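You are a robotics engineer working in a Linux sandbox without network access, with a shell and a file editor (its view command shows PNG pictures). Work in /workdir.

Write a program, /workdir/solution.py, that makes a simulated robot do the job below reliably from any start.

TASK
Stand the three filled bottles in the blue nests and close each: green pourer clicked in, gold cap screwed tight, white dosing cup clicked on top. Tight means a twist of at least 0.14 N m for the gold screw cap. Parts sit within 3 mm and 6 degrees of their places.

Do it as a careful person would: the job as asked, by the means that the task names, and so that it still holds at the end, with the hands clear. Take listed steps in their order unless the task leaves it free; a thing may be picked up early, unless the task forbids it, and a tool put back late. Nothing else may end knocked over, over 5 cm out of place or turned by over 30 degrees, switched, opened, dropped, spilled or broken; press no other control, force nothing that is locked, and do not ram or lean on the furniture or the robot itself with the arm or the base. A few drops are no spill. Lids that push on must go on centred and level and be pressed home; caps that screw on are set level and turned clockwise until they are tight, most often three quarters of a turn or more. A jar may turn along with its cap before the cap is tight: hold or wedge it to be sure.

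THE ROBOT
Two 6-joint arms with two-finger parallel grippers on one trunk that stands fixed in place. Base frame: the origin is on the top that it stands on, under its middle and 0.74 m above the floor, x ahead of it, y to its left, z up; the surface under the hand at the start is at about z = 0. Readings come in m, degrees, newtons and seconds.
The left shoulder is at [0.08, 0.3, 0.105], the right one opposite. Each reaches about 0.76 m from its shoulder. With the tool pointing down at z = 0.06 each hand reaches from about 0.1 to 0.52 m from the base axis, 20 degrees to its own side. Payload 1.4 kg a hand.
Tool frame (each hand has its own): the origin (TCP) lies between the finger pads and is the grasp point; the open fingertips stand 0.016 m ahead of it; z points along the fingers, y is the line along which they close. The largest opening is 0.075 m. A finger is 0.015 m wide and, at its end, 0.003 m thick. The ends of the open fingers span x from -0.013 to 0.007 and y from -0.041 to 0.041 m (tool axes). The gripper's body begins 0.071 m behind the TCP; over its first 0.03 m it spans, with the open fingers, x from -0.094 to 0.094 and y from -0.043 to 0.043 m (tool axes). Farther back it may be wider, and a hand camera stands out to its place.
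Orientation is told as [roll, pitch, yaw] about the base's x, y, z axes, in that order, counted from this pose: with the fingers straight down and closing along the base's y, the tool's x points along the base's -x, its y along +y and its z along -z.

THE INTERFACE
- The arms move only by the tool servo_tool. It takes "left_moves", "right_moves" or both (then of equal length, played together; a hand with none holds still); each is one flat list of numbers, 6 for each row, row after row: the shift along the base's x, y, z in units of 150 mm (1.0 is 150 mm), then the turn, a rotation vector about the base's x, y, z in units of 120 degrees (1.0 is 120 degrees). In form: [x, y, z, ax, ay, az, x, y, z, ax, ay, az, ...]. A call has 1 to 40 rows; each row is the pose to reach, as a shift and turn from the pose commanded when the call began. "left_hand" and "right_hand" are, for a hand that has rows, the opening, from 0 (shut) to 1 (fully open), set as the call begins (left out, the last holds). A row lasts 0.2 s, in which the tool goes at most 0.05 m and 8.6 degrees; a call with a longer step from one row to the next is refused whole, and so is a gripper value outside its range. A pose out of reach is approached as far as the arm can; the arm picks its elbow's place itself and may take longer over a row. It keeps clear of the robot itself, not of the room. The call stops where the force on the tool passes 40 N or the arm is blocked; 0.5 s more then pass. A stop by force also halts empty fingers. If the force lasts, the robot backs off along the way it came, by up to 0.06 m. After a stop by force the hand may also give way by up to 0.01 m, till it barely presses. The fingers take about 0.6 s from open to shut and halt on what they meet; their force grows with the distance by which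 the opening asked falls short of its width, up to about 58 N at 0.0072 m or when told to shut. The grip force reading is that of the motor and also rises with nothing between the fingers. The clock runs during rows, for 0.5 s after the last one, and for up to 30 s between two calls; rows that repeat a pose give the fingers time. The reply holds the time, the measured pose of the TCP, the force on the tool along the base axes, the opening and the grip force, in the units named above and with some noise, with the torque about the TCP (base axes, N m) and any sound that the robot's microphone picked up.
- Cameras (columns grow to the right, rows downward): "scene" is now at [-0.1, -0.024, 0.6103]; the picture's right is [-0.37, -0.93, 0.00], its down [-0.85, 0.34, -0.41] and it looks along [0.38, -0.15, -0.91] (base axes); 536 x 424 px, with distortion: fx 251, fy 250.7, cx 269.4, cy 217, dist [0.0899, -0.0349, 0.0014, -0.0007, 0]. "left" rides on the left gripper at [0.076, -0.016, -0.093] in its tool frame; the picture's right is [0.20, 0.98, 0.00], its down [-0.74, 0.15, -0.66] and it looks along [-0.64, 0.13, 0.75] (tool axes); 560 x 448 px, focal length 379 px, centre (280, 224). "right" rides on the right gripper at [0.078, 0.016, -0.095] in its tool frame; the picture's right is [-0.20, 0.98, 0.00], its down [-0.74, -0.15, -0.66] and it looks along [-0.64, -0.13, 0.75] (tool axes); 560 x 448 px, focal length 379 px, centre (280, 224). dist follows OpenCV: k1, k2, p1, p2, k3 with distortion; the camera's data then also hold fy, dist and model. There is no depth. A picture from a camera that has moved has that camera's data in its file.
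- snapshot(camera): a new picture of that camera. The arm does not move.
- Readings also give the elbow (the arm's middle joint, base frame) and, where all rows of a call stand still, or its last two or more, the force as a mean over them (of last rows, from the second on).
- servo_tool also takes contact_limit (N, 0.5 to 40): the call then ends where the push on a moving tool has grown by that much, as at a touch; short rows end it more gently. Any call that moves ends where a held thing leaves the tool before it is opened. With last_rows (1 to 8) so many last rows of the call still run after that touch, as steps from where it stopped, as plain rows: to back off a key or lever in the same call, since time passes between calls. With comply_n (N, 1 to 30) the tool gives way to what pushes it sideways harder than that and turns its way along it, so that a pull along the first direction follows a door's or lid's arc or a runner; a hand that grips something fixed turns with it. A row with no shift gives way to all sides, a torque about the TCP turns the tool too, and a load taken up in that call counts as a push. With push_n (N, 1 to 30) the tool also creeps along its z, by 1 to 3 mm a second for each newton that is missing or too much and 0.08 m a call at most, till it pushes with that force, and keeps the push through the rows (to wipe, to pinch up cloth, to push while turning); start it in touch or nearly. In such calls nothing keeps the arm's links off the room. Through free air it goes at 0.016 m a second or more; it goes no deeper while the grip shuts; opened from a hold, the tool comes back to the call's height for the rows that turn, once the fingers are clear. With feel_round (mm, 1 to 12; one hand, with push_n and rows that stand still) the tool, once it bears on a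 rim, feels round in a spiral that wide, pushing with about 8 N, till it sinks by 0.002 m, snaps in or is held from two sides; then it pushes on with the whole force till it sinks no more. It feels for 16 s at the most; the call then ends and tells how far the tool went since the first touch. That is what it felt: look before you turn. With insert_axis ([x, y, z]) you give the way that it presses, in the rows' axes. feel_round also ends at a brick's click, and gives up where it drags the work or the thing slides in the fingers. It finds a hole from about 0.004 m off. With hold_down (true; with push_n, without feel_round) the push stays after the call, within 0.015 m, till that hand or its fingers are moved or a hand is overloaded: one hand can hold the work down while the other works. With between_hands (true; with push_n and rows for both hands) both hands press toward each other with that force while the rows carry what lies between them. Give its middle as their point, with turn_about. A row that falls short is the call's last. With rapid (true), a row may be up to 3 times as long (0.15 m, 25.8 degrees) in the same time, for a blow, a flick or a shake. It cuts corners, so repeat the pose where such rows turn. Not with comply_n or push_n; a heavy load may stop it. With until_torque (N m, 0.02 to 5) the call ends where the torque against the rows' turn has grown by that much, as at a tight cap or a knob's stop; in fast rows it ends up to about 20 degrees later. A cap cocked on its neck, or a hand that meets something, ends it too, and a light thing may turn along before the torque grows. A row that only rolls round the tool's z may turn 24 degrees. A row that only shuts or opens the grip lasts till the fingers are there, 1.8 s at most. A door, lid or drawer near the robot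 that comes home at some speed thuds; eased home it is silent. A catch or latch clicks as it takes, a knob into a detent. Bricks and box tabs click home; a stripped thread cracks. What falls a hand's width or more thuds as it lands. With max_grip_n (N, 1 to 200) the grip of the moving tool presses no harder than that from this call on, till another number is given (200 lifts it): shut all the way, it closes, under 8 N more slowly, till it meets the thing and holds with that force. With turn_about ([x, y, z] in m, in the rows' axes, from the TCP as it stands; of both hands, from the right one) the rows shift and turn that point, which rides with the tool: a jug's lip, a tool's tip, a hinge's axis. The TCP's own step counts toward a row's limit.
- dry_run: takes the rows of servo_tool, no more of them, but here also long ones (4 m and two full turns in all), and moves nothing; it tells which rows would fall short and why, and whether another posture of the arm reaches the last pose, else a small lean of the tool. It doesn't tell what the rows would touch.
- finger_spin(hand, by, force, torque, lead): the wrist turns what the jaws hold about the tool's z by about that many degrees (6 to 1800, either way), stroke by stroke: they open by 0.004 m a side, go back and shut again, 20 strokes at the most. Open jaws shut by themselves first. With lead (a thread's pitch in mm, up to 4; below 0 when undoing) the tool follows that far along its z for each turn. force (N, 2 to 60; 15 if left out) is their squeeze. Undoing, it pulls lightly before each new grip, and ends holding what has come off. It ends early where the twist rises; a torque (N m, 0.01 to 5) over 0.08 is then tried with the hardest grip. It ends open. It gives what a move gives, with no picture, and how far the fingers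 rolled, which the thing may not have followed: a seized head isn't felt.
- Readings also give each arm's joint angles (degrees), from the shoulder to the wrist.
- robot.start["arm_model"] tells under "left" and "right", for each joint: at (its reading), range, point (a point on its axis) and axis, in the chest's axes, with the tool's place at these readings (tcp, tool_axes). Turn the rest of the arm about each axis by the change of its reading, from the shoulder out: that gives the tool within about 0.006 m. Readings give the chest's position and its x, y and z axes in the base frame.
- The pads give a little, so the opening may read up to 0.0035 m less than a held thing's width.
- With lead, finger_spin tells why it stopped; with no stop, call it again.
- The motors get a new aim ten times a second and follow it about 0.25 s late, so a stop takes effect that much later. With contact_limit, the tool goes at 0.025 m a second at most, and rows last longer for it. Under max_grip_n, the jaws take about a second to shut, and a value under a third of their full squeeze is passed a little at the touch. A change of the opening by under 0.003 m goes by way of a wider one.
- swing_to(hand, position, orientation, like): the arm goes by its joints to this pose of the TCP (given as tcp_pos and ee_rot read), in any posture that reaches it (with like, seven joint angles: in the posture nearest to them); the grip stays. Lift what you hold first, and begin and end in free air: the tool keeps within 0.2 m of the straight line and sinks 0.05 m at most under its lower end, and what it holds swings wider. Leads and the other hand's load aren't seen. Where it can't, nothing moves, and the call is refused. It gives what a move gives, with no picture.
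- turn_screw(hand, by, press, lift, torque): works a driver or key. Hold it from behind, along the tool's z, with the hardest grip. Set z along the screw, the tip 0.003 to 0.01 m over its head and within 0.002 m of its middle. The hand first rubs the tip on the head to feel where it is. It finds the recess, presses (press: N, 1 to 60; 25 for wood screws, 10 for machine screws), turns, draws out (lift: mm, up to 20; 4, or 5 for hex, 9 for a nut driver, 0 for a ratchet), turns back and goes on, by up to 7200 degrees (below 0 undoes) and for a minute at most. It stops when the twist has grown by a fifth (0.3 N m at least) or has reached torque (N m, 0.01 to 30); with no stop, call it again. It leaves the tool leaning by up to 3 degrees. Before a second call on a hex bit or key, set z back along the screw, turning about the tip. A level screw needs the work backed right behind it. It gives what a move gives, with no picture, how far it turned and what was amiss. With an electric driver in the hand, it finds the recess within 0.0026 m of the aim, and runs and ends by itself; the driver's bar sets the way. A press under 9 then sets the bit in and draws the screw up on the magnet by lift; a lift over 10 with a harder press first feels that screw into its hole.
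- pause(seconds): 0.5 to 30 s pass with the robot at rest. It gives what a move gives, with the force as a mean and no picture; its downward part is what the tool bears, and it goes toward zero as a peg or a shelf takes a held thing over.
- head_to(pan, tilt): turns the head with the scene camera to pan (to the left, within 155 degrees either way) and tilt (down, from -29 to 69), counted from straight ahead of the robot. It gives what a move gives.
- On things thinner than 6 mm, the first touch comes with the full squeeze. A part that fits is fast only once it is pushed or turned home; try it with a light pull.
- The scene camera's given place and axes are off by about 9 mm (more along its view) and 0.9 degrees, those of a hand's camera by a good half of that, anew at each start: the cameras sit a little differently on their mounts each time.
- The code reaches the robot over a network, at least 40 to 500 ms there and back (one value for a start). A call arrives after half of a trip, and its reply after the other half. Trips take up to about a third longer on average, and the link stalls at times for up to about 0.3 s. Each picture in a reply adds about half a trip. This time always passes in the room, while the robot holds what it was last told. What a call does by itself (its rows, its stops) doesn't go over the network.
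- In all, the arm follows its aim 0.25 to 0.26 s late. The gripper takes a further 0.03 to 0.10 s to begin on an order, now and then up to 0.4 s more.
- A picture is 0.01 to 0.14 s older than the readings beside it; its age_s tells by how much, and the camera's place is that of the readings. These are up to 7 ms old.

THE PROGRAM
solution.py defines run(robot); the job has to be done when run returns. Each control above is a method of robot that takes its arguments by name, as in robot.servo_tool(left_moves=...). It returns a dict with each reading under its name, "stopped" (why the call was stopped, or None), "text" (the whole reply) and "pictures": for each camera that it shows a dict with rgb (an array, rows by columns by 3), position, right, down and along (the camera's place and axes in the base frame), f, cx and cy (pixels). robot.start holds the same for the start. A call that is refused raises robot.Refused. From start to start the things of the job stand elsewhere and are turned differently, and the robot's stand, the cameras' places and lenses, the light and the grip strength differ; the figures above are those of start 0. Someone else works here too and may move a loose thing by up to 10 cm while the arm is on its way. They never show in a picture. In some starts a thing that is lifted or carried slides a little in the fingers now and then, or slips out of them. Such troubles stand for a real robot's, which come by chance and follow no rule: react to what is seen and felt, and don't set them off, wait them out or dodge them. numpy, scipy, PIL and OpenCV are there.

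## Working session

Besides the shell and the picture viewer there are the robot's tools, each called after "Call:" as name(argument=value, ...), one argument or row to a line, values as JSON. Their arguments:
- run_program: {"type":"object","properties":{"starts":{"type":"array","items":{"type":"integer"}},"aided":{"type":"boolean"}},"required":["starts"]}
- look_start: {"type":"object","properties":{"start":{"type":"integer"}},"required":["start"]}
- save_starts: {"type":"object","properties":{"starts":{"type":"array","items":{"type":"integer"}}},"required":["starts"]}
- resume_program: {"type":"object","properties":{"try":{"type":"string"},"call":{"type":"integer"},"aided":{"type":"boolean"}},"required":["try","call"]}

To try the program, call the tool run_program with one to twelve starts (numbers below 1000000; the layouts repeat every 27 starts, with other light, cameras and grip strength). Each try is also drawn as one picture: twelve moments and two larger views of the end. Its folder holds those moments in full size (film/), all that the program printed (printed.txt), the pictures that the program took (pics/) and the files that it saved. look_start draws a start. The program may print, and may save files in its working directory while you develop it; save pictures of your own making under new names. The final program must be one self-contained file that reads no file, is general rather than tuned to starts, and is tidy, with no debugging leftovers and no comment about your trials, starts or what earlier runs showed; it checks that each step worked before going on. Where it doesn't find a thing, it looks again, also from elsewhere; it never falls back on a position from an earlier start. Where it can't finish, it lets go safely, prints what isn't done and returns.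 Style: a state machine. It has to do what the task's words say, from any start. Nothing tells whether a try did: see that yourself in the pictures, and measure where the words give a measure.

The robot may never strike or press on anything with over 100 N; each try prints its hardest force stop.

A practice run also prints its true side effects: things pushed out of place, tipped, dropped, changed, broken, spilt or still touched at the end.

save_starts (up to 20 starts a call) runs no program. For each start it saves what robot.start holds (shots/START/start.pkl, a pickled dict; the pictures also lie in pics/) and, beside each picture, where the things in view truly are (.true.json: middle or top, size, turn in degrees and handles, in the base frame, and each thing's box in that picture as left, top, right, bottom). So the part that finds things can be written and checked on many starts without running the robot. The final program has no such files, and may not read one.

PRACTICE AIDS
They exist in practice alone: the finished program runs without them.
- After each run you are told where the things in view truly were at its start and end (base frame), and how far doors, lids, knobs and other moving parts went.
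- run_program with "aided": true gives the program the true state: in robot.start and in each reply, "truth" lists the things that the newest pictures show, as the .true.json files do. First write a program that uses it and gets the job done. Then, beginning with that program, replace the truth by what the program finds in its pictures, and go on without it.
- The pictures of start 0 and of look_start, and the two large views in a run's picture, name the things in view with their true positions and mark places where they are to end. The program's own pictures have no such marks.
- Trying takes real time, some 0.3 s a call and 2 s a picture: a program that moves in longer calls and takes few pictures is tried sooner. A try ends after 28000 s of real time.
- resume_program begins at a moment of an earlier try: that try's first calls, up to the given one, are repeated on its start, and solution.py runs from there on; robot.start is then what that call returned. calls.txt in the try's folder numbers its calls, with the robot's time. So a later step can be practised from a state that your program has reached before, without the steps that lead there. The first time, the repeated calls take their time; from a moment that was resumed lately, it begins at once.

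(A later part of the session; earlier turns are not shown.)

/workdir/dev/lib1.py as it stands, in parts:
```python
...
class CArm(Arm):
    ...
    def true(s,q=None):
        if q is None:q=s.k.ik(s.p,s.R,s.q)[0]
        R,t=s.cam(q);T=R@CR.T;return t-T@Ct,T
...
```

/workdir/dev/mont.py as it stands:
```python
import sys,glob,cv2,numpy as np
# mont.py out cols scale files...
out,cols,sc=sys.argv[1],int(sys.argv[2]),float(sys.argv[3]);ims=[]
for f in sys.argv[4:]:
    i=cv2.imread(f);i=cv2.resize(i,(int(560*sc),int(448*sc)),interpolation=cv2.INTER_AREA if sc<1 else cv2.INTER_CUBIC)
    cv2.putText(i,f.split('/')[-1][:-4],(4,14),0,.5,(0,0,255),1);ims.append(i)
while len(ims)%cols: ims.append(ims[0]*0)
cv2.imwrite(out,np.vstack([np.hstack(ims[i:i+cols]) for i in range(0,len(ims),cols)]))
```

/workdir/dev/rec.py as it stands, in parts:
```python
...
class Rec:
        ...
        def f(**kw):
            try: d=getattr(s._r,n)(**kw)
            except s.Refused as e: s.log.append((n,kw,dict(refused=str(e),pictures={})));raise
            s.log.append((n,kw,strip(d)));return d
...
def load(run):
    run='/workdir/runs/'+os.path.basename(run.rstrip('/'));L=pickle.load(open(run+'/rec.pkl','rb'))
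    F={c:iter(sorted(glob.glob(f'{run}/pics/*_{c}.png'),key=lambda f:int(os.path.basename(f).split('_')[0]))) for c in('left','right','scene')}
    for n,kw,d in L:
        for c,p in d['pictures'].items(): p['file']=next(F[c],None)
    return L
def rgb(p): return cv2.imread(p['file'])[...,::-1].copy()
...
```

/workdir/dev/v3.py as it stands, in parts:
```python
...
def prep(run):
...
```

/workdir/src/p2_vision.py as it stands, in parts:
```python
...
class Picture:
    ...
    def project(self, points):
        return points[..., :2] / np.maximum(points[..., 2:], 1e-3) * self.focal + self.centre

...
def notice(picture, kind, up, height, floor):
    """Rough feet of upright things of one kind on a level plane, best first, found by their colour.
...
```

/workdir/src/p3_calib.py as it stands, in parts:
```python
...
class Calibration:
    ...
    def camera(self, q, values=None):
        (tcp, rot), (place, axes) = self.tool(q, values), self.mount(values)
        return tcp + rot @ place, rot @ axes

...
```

View /workdir/dev/m0.png

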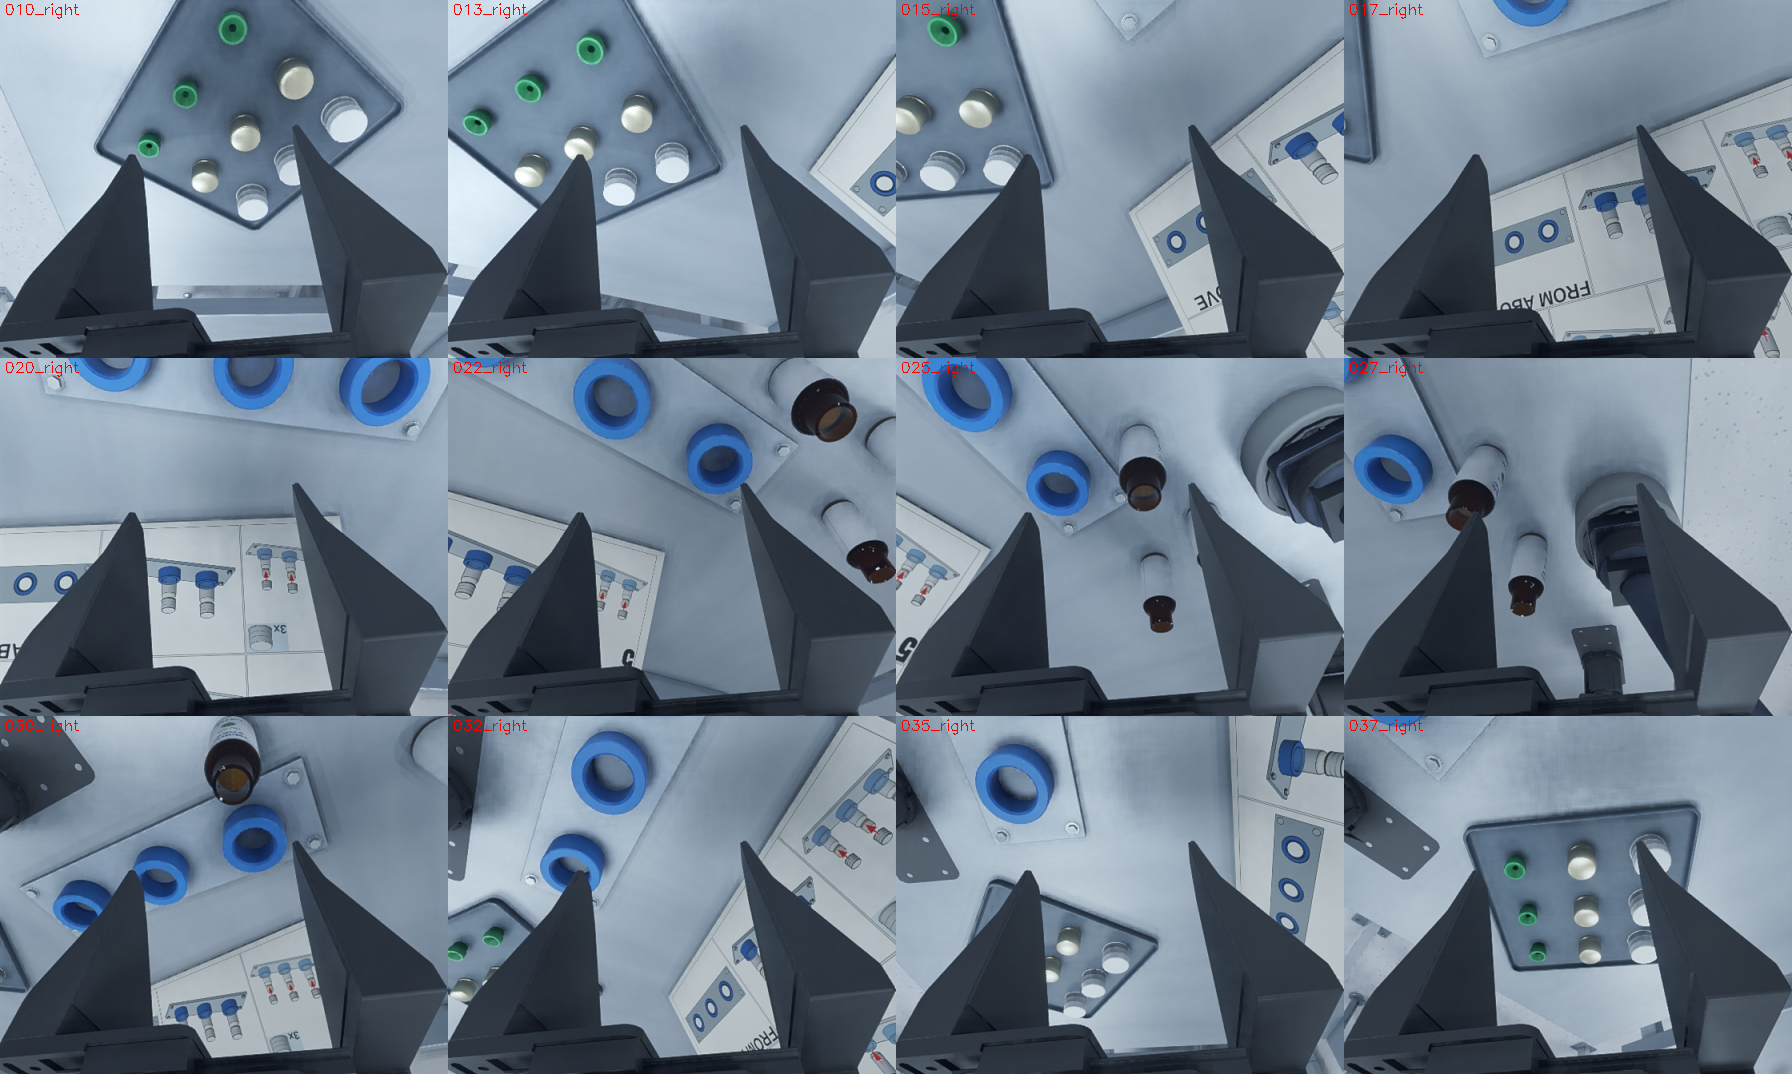

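View /workdir/start0/pics/000_scene.png

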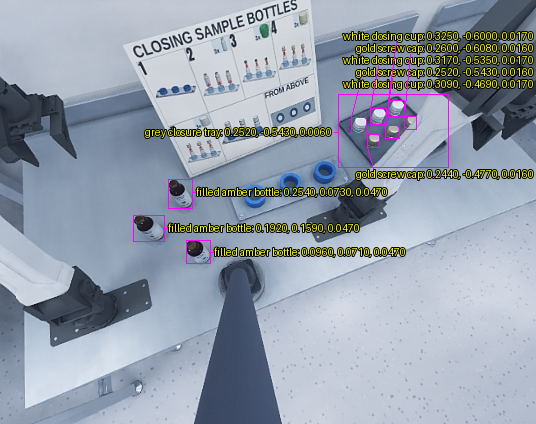

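```bash
cd /workdir/dev; cat > v4.py <<'E'
from v3 import *
import glob,pickle
# crops of true parts in several runs, enlarged
rows=[]
for run in ['019_start1','019_start5','019_start8','019_start20','019_start22','018_start25']:
    cal,P,T,op=prep(run);row=[]
    for kind in ('pourer','cap','cup','bottle'):
        c=[]
        for x in P:
            pl,R=cal.camera(x.q)
            for k,ft,W,W0 in [(kind,)+(lambda f:(f,pl+R@f.foot,0))(Fit(x,SHAPES[kind],f,R[2])) for f in notice(x,kind,R[2],pl[2],SHAPES[kind].floor)]:
                if min(norm(W[:2]-np.array(t[:2])) for t,kk in T.items() if kk==kind)<.04 and ft.seen>.95: c.append((ft.foot[2],x,ft))
        c.sort(key=lambda a:a[0])
        for _,x,ft in (c[0],c[len(c)//2]):
            u=x.project(ft.foot+ft.axis*SHAPES[kind].middle);h=int(SHAPES[kind].radius*2*379/norm(ft.foot+ft.axis*SHAPES[kind].middle))
            row.append(cv2.resize(cv2.getRectSubPix(x.rgb.astype(np.uint8),(2*h,2*h),tuple(u)),(200,200),interpolation=cv2.INTER_CUBIC))
    rows.append(np.hstack(row))
cv2.imwrite('m2.png',np.vstack(rows)[...,::-1])
E
python v4.py
```

```text
(no output)
```

View /workdir/dev/m2.png

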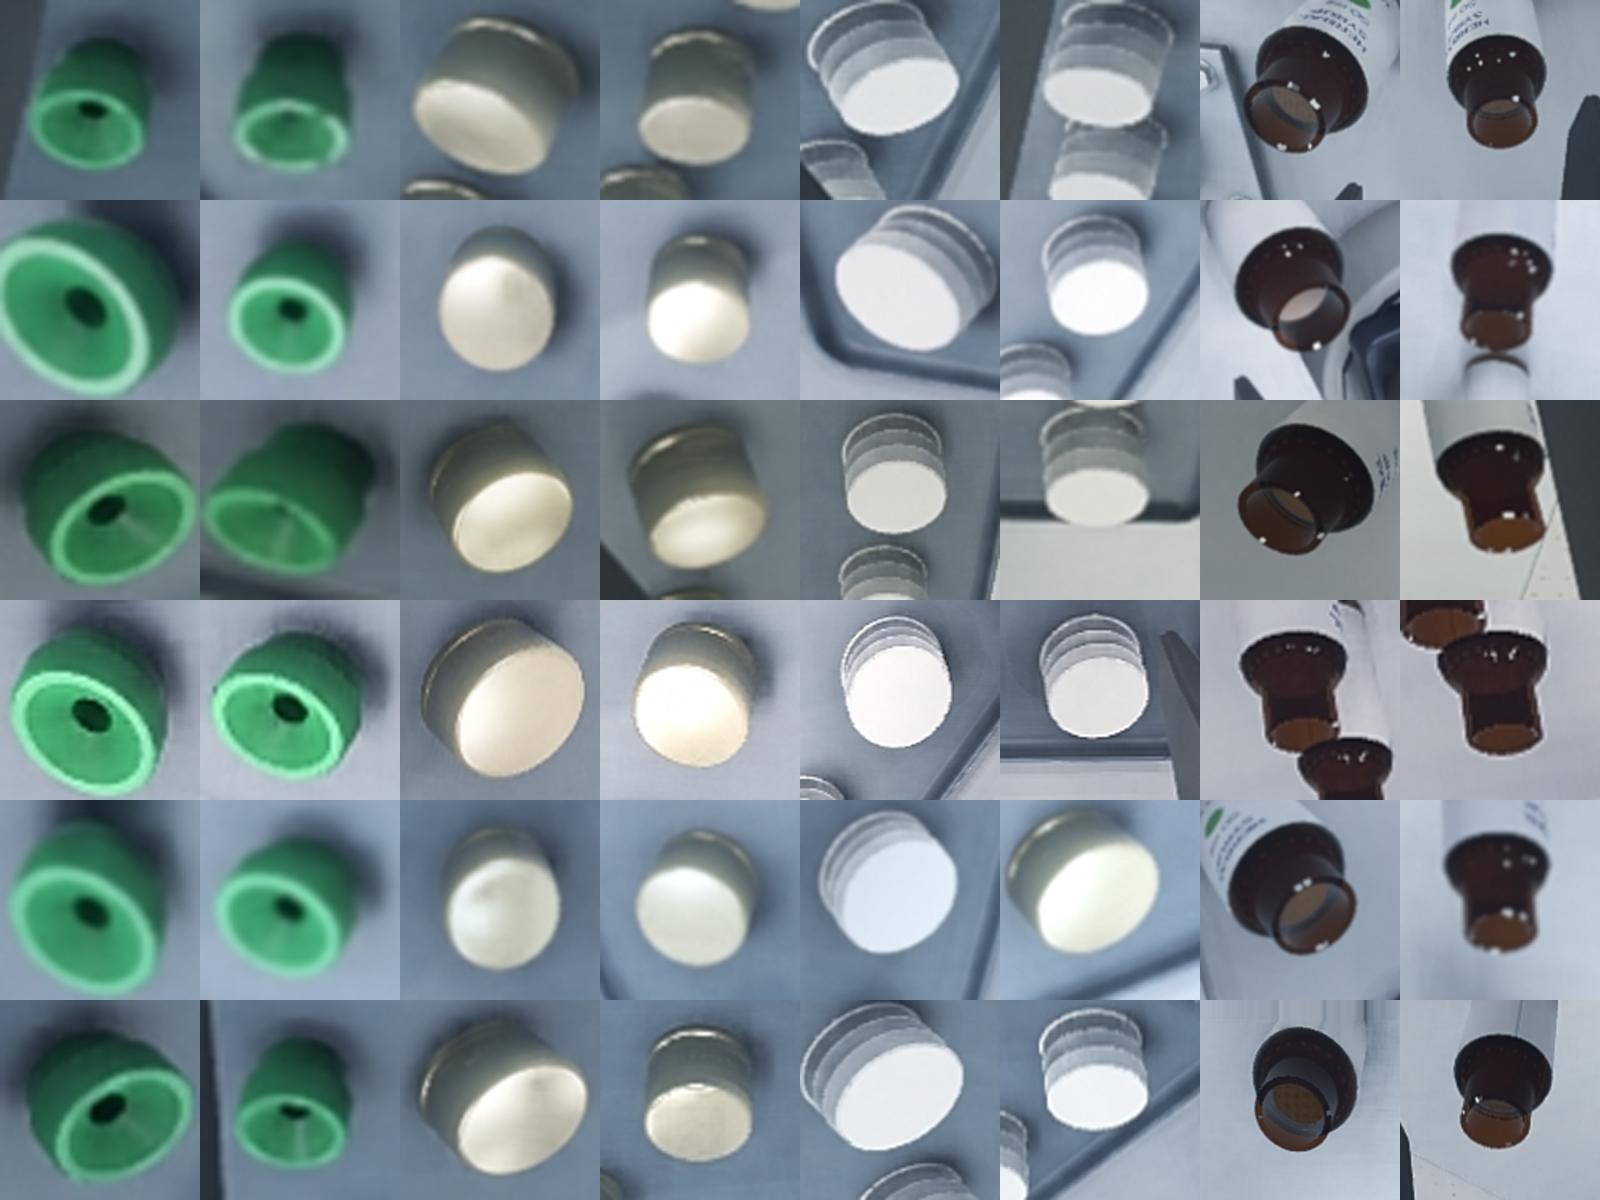

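```bash
cd /workdir/dev; for r in 009 010 011 012 013 016 017; do echo $r $(ls ../runs/${r}_start0/pics/*_right.png | xargs -n1 basename | cut -c1-3); done; cat e6.py e7.py; cat ../runs/016_start0/printed.txt | tail -40
```

```text
009
010
011
012
013
016 457 459 461 467 469 472 474 482 484 486 488 490 492 494 496 498 500 502 504 506 508 510 513 515 517 521
017 000
import sys;sys.path.insert(0,'/workdir/dev')
from lib1 import *
KP=np.array([80,80,80,10,10,10.])
def st(a,tag):
    t=a.snap()['truth'];t=t['things'] if isinstance(t,dict) else t
    g=lambda w:min((x for x in t if w in x['name']),key=lambda x:np.linalg.norm(np.array(x['centre'])-a.p))
    c,b=g('cap'),g('bottle');d=a.d;qc=a.k.ik(a.cp,a.cR,a.q)[0]
    print(tag,(a.p*1e3).round(1),d['right_ee_rot'],'dq',np.degrees(qc-a.q).round(1),'F',a.f,'T',d['right_wrist_torque'],'cap',c['centre'],c['tilt'],'bot',b['yaw'],b['tilt'],'rel',(b['yaw']-c['yaw'])%360,d['stopped'] or '');a.extra()
def load(a,p,R,F):
    q,_=a.k.ik(p,R);_,_,P,A=a.k.fk(q,True);J=np.cross(A,p-P)
    return a.k.fk(q+J@F/KP)
def seq(a,fn,n,hold=1): return a.rows([fn(i/n) for i in range(1,n+1)]+[fn(1)]*hold)
def run(robot):
    a=CArm(robot,'right',robot.pause(seconds=.5));a.cR=down(6);H=np.array([.1974,-.2016,.1084]);a.cp=H+[0,.018,-.025]
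    a.line(H);yaw=6
    for F in ((0,0,-30),(0,6,-20),(6,0,-20),(0,10,-20),(10,0,-20),(0,-14,-20)):
        F=np.array(F,float);u=np.r_[F[:2],0]/(np.linalg.norm(F[:2])+1e-9)
        a.grip(.55);seq(a,lambda s:(H,down(yaw+(66-yaw)*s)),5);yaw=66;a.grip(0);a.grip(0);st(a,'back')
        lean=np.cross([0,0,1],u)*np.radians(2.5)
        def pose(s,yaw): return load(a,H+u*.004*s,rv(lean*s)@down(yaw),F*s)
        seq(a,lambda s:pose(s,66),5);st(a,f'press {F}')
        for i in range(4):
            seq(a,lambda s:pose(1,yaw-15*s),3);yaw-=15;st(a,'turn')
        seq(a,lambda s:pose(1-s,yaw),5)
    dump()
import sys;sys.path.insert(0,'/workdir/dev')
from lib1 import *
from e4 import tr,pick,align
from e6 import load,seq
def run(robot):
    a=CArm(robot,'right',robot.pause(seconds=.5));a.cR=down(6);a.cp=np.array([.1974,-.2016,.1084])
    a.grip(.7);a.line(a.cp+[0,0,.045]);RN=down(36);B=tr(a,'cap',a.p)+[0,0,.012]
    pick(a,'cup',np.array([.309,-.469,.004]),down(-34),.030,.08,20,.7)
    a.goj(B+[0,0,.045],RN);align(a,'cup',B+[0,0,.018]);a.snap('scene')
    for i in range(22):
        a.line(a.cp-[0,0,.003],step=.005);a.tshow('down');a.extra()
        if i>3:tr(a,'cup',a.p)
        if a.f[2]>25:break
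    a.line(a.cp+[0,0,a.p[2]-a.cp[2]]);a.grip(.7);a.extra();a.line(a.cp+[0,0,.03]);tr(a,'cup',a.p);a.snap('scene')
    dump()
down true=[ 198.3 -202.3  141.7] z=[-0.014 -0.007 -1.   ] c-p=[ 0.8  1.3 -0.8] F=[0.2 0.6 0.7] T=[0.01, 0.03, -0.01] op=0.033 g=17.0 stop=None
down true=[ 197.9 -202.   139. ] z=[-0.015 -0.008 -1.   ] c-p=[ 1.2  1.  -1.1] F=[ 0.8 -1.4  0.6] T=[-0.04, 0.02, 0.02] op=0.033 g=17.2 stop=None
down true=[ 198.5 -202.1  135.6] z=[-0.013 -0.007 -1.   ] c-p=[ 0.6  1.1 -0.7] F=[0.9 0.7 0.8] T=[0.01, 0.07, -0.04] op=0.033 g=17.1 stop=None
  truth cup [0.196, -0.199, 0.117] -103.0 1 [0.103, 0.13]
down true=[ 198.1 -202.1  132.9] z=[-0.015 -0.008 -1.   ] c-p=[ 1.1  1.1 -1. ] F=[0.6 0.6 1. ] T=[-0.03, 0.06, 0.01] op=0.033 g=16.5 stop=None
  truth cup [0.196, -0.199, 0.114] -103.0 1 [0.101, 0.128]
down true=[ 198.1 -202.1  129.4] z=[-0.016 -0.009 -1.   ] c-p=[ 1.1  1.2 -0.5] F=[0.5 0.5 1.4] T=[-0.03, 0.03, 0.01] op=0.033 g=16.8 stop=None
  truth cup [0.196, -0.2, 0.111] -103.0 1 [0.097, 0.124]
down true=[ 197.9 -201.8  126.9] z=[-0.015 -0.008 -1.   ] c-p=[ 1.3  0.9 -1. ] F=[1.5 0.2 0.2] T=[-0.01, 0.0, -0.05] op=0.033 g=16.2 stop=None
  truth cup [0.196, -0.2, 0.108] -103.0 1 [0.095, 0.122]
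down true=[ 197.6 -202.1  123.7] z=[-0.016 -0.009 -1.   ] c-p=[ 1.6  1.2 -0.8] F=[0.7 1.  0.1] T=[0.02, 0.04, -0.02] op=0.033 g=17.1 stop=None
  truth cup [0.196, -0.2, 0.105] -103.0 1 [0.091, 0.118]
down true=[ 198.  -202.5  122.6] z=[-0.016 -0.009 -1.   ] c-p=[ 1.2  1.6 -2.7] F=[ 1.  -0.1  3.4] T=[0.07, -0.03, -0.03] op=0.033 g=17.6 stop=None
  truth cup [0.196, -0.2, 0.104] -103.0 1 [0.09, 0.117]
down true=[ 197.9 -202.4  122.4] z=[-0.011 -0.005 -1.   ] c-p=[ 1.3  1.4 -5.4] F=[0.4 0.8 5.5] T=[0.02, 0.01, 0.0] op=0.033 g=16.9 stop=None
  truth cup [0.196, -0.2, 0.104] -103.0 1 [0.09, 0.117]
down true=[ 197.6 -202.5  122.2] z=[-0.006 -0.002 -1.   ] c-p=[ 1.5  1.5 -8.2] F=[0.  0.8 7.1] T=[0.04, 0.0, -0.01] op=0.033 g=16.5 stop=None
  truth cup [0.196, -0.2, 0.103] -103.0 1 [0.09, 0.117]
down true=[ 197.2 -202.5  121.1] z=[-0.005 -0.001 -1.   ] c-p=[  1.9   1.5 -10.1] F=[1.7 1.  9.8] T=[0.05, 0.06, 0.0] op=0.033 g=17.1 stop=None
   | heard: snap
  truth cup [0.196, -0.2, 0.102] -103.0 1 [0.089, 0.116]
down true=[ 197.3 -202.6  120.9] z=[-0.005 -0.001 -1.   ] c-p=[  1.8   1.6 -12.9] F=[ 0.3  0.7 13.1] T=[0.03, 0.01, -0.01] op=0.033 g=17.0 stop=None
  truth cup [0.196, -0.2, 0.102] -103.0 1 [0.089, 0.116]
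down true=[ 196.6 -202.5  118.5] z=[-0.005 -0.001 -1.   ] c-p=[  2.5   1.5 -13.5] F=[ 1.6  0.4 14.5] T=[0.08, 0.09, -0.03] op=0.0328 g=16.5 stop=None
  truth cup [0.195, -0.2, 0.102] -100.0 0 [0.089, 0.116]
down true=[ 196.6 -202.5  118.4] z=[-0.005 -0.001 -1.   ] c-p=[  2.5   1.5 -16.4] F=[ 1.6  1.6 16.4] T=[0.06, 0.01, -0.03] op=0.0328 g=16.9 stop=None
  truth cup [0.195, -0.2, 0.102] -100.0 0 [0.089, 0.116]
down true=[ 197.1 -202.8  118. ] z=[ 0.005  0.006 -1.   ] c-p=[  2.    1.8 -19. ] F=[ 0.6  1.6 18.5] T=[0.05, 0.01, -0.04] op=0.0328 g=17.6 stop=None
  truth cup [0.195, -0.2, 0.102] -100.0 0 [0.089, 0.116]
down true=[ 196.8 -202.5  115.1] z=[ 0.004  0.008 -1.   ] c-p=[  2.3   1.5 -19.1] F=[-0.5 -0.7 17.6] T=[0.1, 0.08, 0.0] op=0.0328 g=17.5 stop=None
  truth cup [0.195, -0.2, 0.102] -98.0 0 [0.089, 0.116]
down true=[ 196.6 -202.2  115. ] z=[ 0.004  0.008 -1.   ] c-p=[  2.5   1.2 -22. ] F=[ 1.7  0.3 22.9] T=[0.1, 0.01, 0.04] op=0.0328 g=17.0 stop=None
  truth cup [0.195, -0.2, 0.102] -98.0 0 [0.089, 0.116]
down true=[ 196.3 -202.1  115. ] z=[ 0.004  0.008 -1.   ] c-p=[  2.8   1.1 -25. ] F=[ 2.5  1.2 22.6] T=[0.1, 0.03, 0.05] op=0.0328 g=17.5 stop=None
  truth cup [0.195, -0.2, 0.102] -98.0 0 [0.089, 0.115]
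down true=[ 195.7 -203.5  113.1] z=[ 0.003  0.007 -1.   ] c-p=[  3.4   2.5 -26.1] F=[ 0.5  0.7 24.9] T=[-0.03, 0.03, -0.01] op=0.0328 g=17.3 stop=None
  truth cup [0.195, -0.2, 0.102] -98.0 0 [0.089, 0.116]
down true=[ 196.6 -202.3  108.4] z=[ 0.011  0.013 -1.   ] c-p=[  2.5   1.3 -24.3] F=[ 0.6  0.1 23.5] T=[0.19, 0.1, -0.02] op=0.0333 g=19.0 stop=None
  truth cup [0.196, -0.2, 0.102] -98.0 0 [0.089, 0.116]
  truth cup [0.195, -0.201, 0.103] -98.0 0 [0.09, 0.116]ls: cannot access '../runs/009_start0/pics/*_right.png': No such file or directory
basename: missing operand
Try 'basename --help' for more information.
ls: cannot access '../runs/010_start0/pics/*_right.png': No such file or directory
basename: missing operand
Try 'basename --help' for more information.
ls: cannot access '../runs/011_start0/pics/*_right.png': No such file or directory
basename: missing operand
Try 'basename --help' for more information.
ls: cannot access '../runs/012_start0/pics/*_right.png': No such file or directory
basename: missing operand
Try 'basename --help' for more information.
ls: cannot access '../runs/013_start0/pics/*_right.png': No such file or directory
basename: missing operand
Try 'basename --help' for more information.
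```

```bash
cd /workdir; python - <<'E'
import json,glob,numpy as np
for s in range(27):
    T={}
    for f in glob.glob(f'shots/{s}/**/*.true.json',recursive=True):
        t=json.load(open(f));t=t['things'] if isinstance(t,dict) else t
        for x in t:
            if any(w in x['name'] for w in('bottle','tray','leaf','card','sheet')) or not any(w in x['name'] for w in('pourer','cap','cup')): T[(x['name'].split()[-1][:4],)+tuple(x['centre'][:2])]=x
    print(s,' '.join(f'{k[0]}({k[1]:.2f},{k[2]:.2f})'+(f"y{v.get('yaw_deg',v.get('yaw',0)):.0f}" if k[0]!='bott' else '') for k,v in sorted(T.items())))
print(v for v in [])
print([v for k,v in T.items() if k[0] not in('bott','tray')][:1])
E
```

```text
0 bott(0.10,0.07) bott(0.19,0.16) bott(0.25,0.07) tray(0.25,-0.54)y-83
1 bott(0.06,0.43) bott(0.14,0.42) bott(0.29,0.41) leaf(0.49,0.10)y-94 tray(0.21,-0.10)y-78
2 bott(0.12,-0.03) bott(0.20,0.06) bott(0.27,0.14) leaf(0.49,-0.14)y-93 tray(0.12,-0.55)y-71
3 bott(0.10,0.02) bott(0.12,-0.09) bott(0.18,0.06) tray(0.16,-0.55)y-125
4 bott(0.09,0.04) bott(0.20,0.14) bott(0.21,0.04) tray(0.17,-0.56)y-78
5 bott(0.05,-0.08) bott(0.18,0.10) leaf(0.41,-0.29)y-92 tray(0.11,-0.58)y-101
6 bott(0.11,-0.03) bott(0.12,0.16) bott(0.20,0.06) leaf(0.43,-0.10)y-103 tray(0.25,-0.54)y-62
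7 bott(0.14,-0.02) bott(0.20,0.07) bott(0.27,0.07) tray(0.17,-0.56)y-84
8 bott(0.03,-0.50) bott(0.28,-0.61) bott(0.35,-0.47) tray(0.24,0.04)y62
9 bott(0.12,0.02) bott(0.18,0.13) bott(0.34,0.06) leaf(0.45,-0.26)y-101 tray(0.09,-0.52)y-97
10 bott(0.13,-0.02) bott(0.19,0.01) bott(0.27,0.08) tray(0.21,-0.50)y-69
11 bott(0.01,-0.09) bott(0.10,0.06) bott(0.21,-0.07) leaf(0.44,-0.18)y-106 tray(0.11,-0.60)y-120
12 bott(0.10,-0.07) bott(0.20,-0.02) bott(0.20,0.10) leaf(0.48,-0.18)y-81 tray(0.10,-0.53)y-70
13 bott(0.10,0.13) bott(0.15,-0.00) bott(0.23,0.01) tray(0.15,-0.52)y-83
14 bott(0.12,-0.04) bott(0.20,-0.01) bott(0.20,0.09) tray(0.14,-0.52)y-85
15 bott(-0.06,-0.10) bott(0.05,0.12) bott(0.16,-0.02) tray(0.17,-0.60)y-99
16 bott(0.05,-0.09) bott(0.33,0.00) tray(0.21,0.59)y106
17 bott(0.15,-0.01) bott(0.27,0.10) leaf(0.45,-0.16)y-78 tray(0.10,-0.50)y-71
18 bott(0.22,0.02) bott(0.23,0.08) bott(0.29,-0.01) leaf(0.50,-0.18)y-97 tray(0.20,-0.52)y-57
19 bott(0.06,-0.08) bott(0.29,0.05) bott(0.32,-0.03) leaf(0.42,-0.33)y-82 tray(0.10,-0.52)y-93
20 bott(0.16,0.09) bott(0.17,0.16) bott(0.24,0.09) tray(0.15,-0.52)y-88
21 bott(0.07,0.07) bott(0.13,-0.01) bott(0.20,0.13) tray(0.17,-0.52)y-106
22 tray(0.15,-0.50)y-80
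23 bott(0.06,0.07) bott(0.21,0.02) bott(0.29,0.02) leaf(0.47,-0.12)y-82 tray(0.16,-0.51)y-74
24 bott(0.18,0.07) bott(0.23,0.16) bott(0.27,-0.01) leaf(0.46,-0.22)y-79 tray(0.11,-0.53)y-97
25 bott(0.02,-0.47) bott(0.12,-0.54) bott(0.29,-0.41) tray(0.20,0.03)y74
26 bott(0.08,0.14) bott(0.16,-0.00) bott(0.25,-0.02) leaf(0.40,-0.07)y-92 tray(0.22,-0.51)y-90
<generator object <genexpr> at 0x7fc148df8940>
[{'name': 'leaflet', 'centre': [0.396, -0.074, 0.133], 'size': [0.42, 0.193, 0.265], 'yaw': -92.0, 'tilt': 0, 'foot_top_z': [0.0, 0.265]}]
```

```bash
cd /workdir/dev; ls ../runs/009_start0 ../runs/011_start0 ../pics | head -40; ls ../runs/*/pics -d; python mont.py m0.png 3 1 ../runs/016_start0/pics/{457,461,467,469,472,484}_right.png
```

```text
../pics:

../runs/009_start0:
calls.txt
film.png
log.pkl
printed.txt
solution.py

../runs/011_start0:
calls.txt
film.png
log.pkl
printed.txt
solution.py
../runs/003_start8/pics
../runs/015_start0/pics
../runs/016_start0/pics
../runs/017_start0/pics
../runs/018_start15/pics
../runs/018_start25/pics
../runs/019_start1/pics
../runs/019_start16/pics
../runs/019_start20/pics
../runs/019_start22/pics
../runs/019_start26/pics
../runs/019_start3/pics
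../runs/019_start5/pics
../runs/019_start8/pics
```

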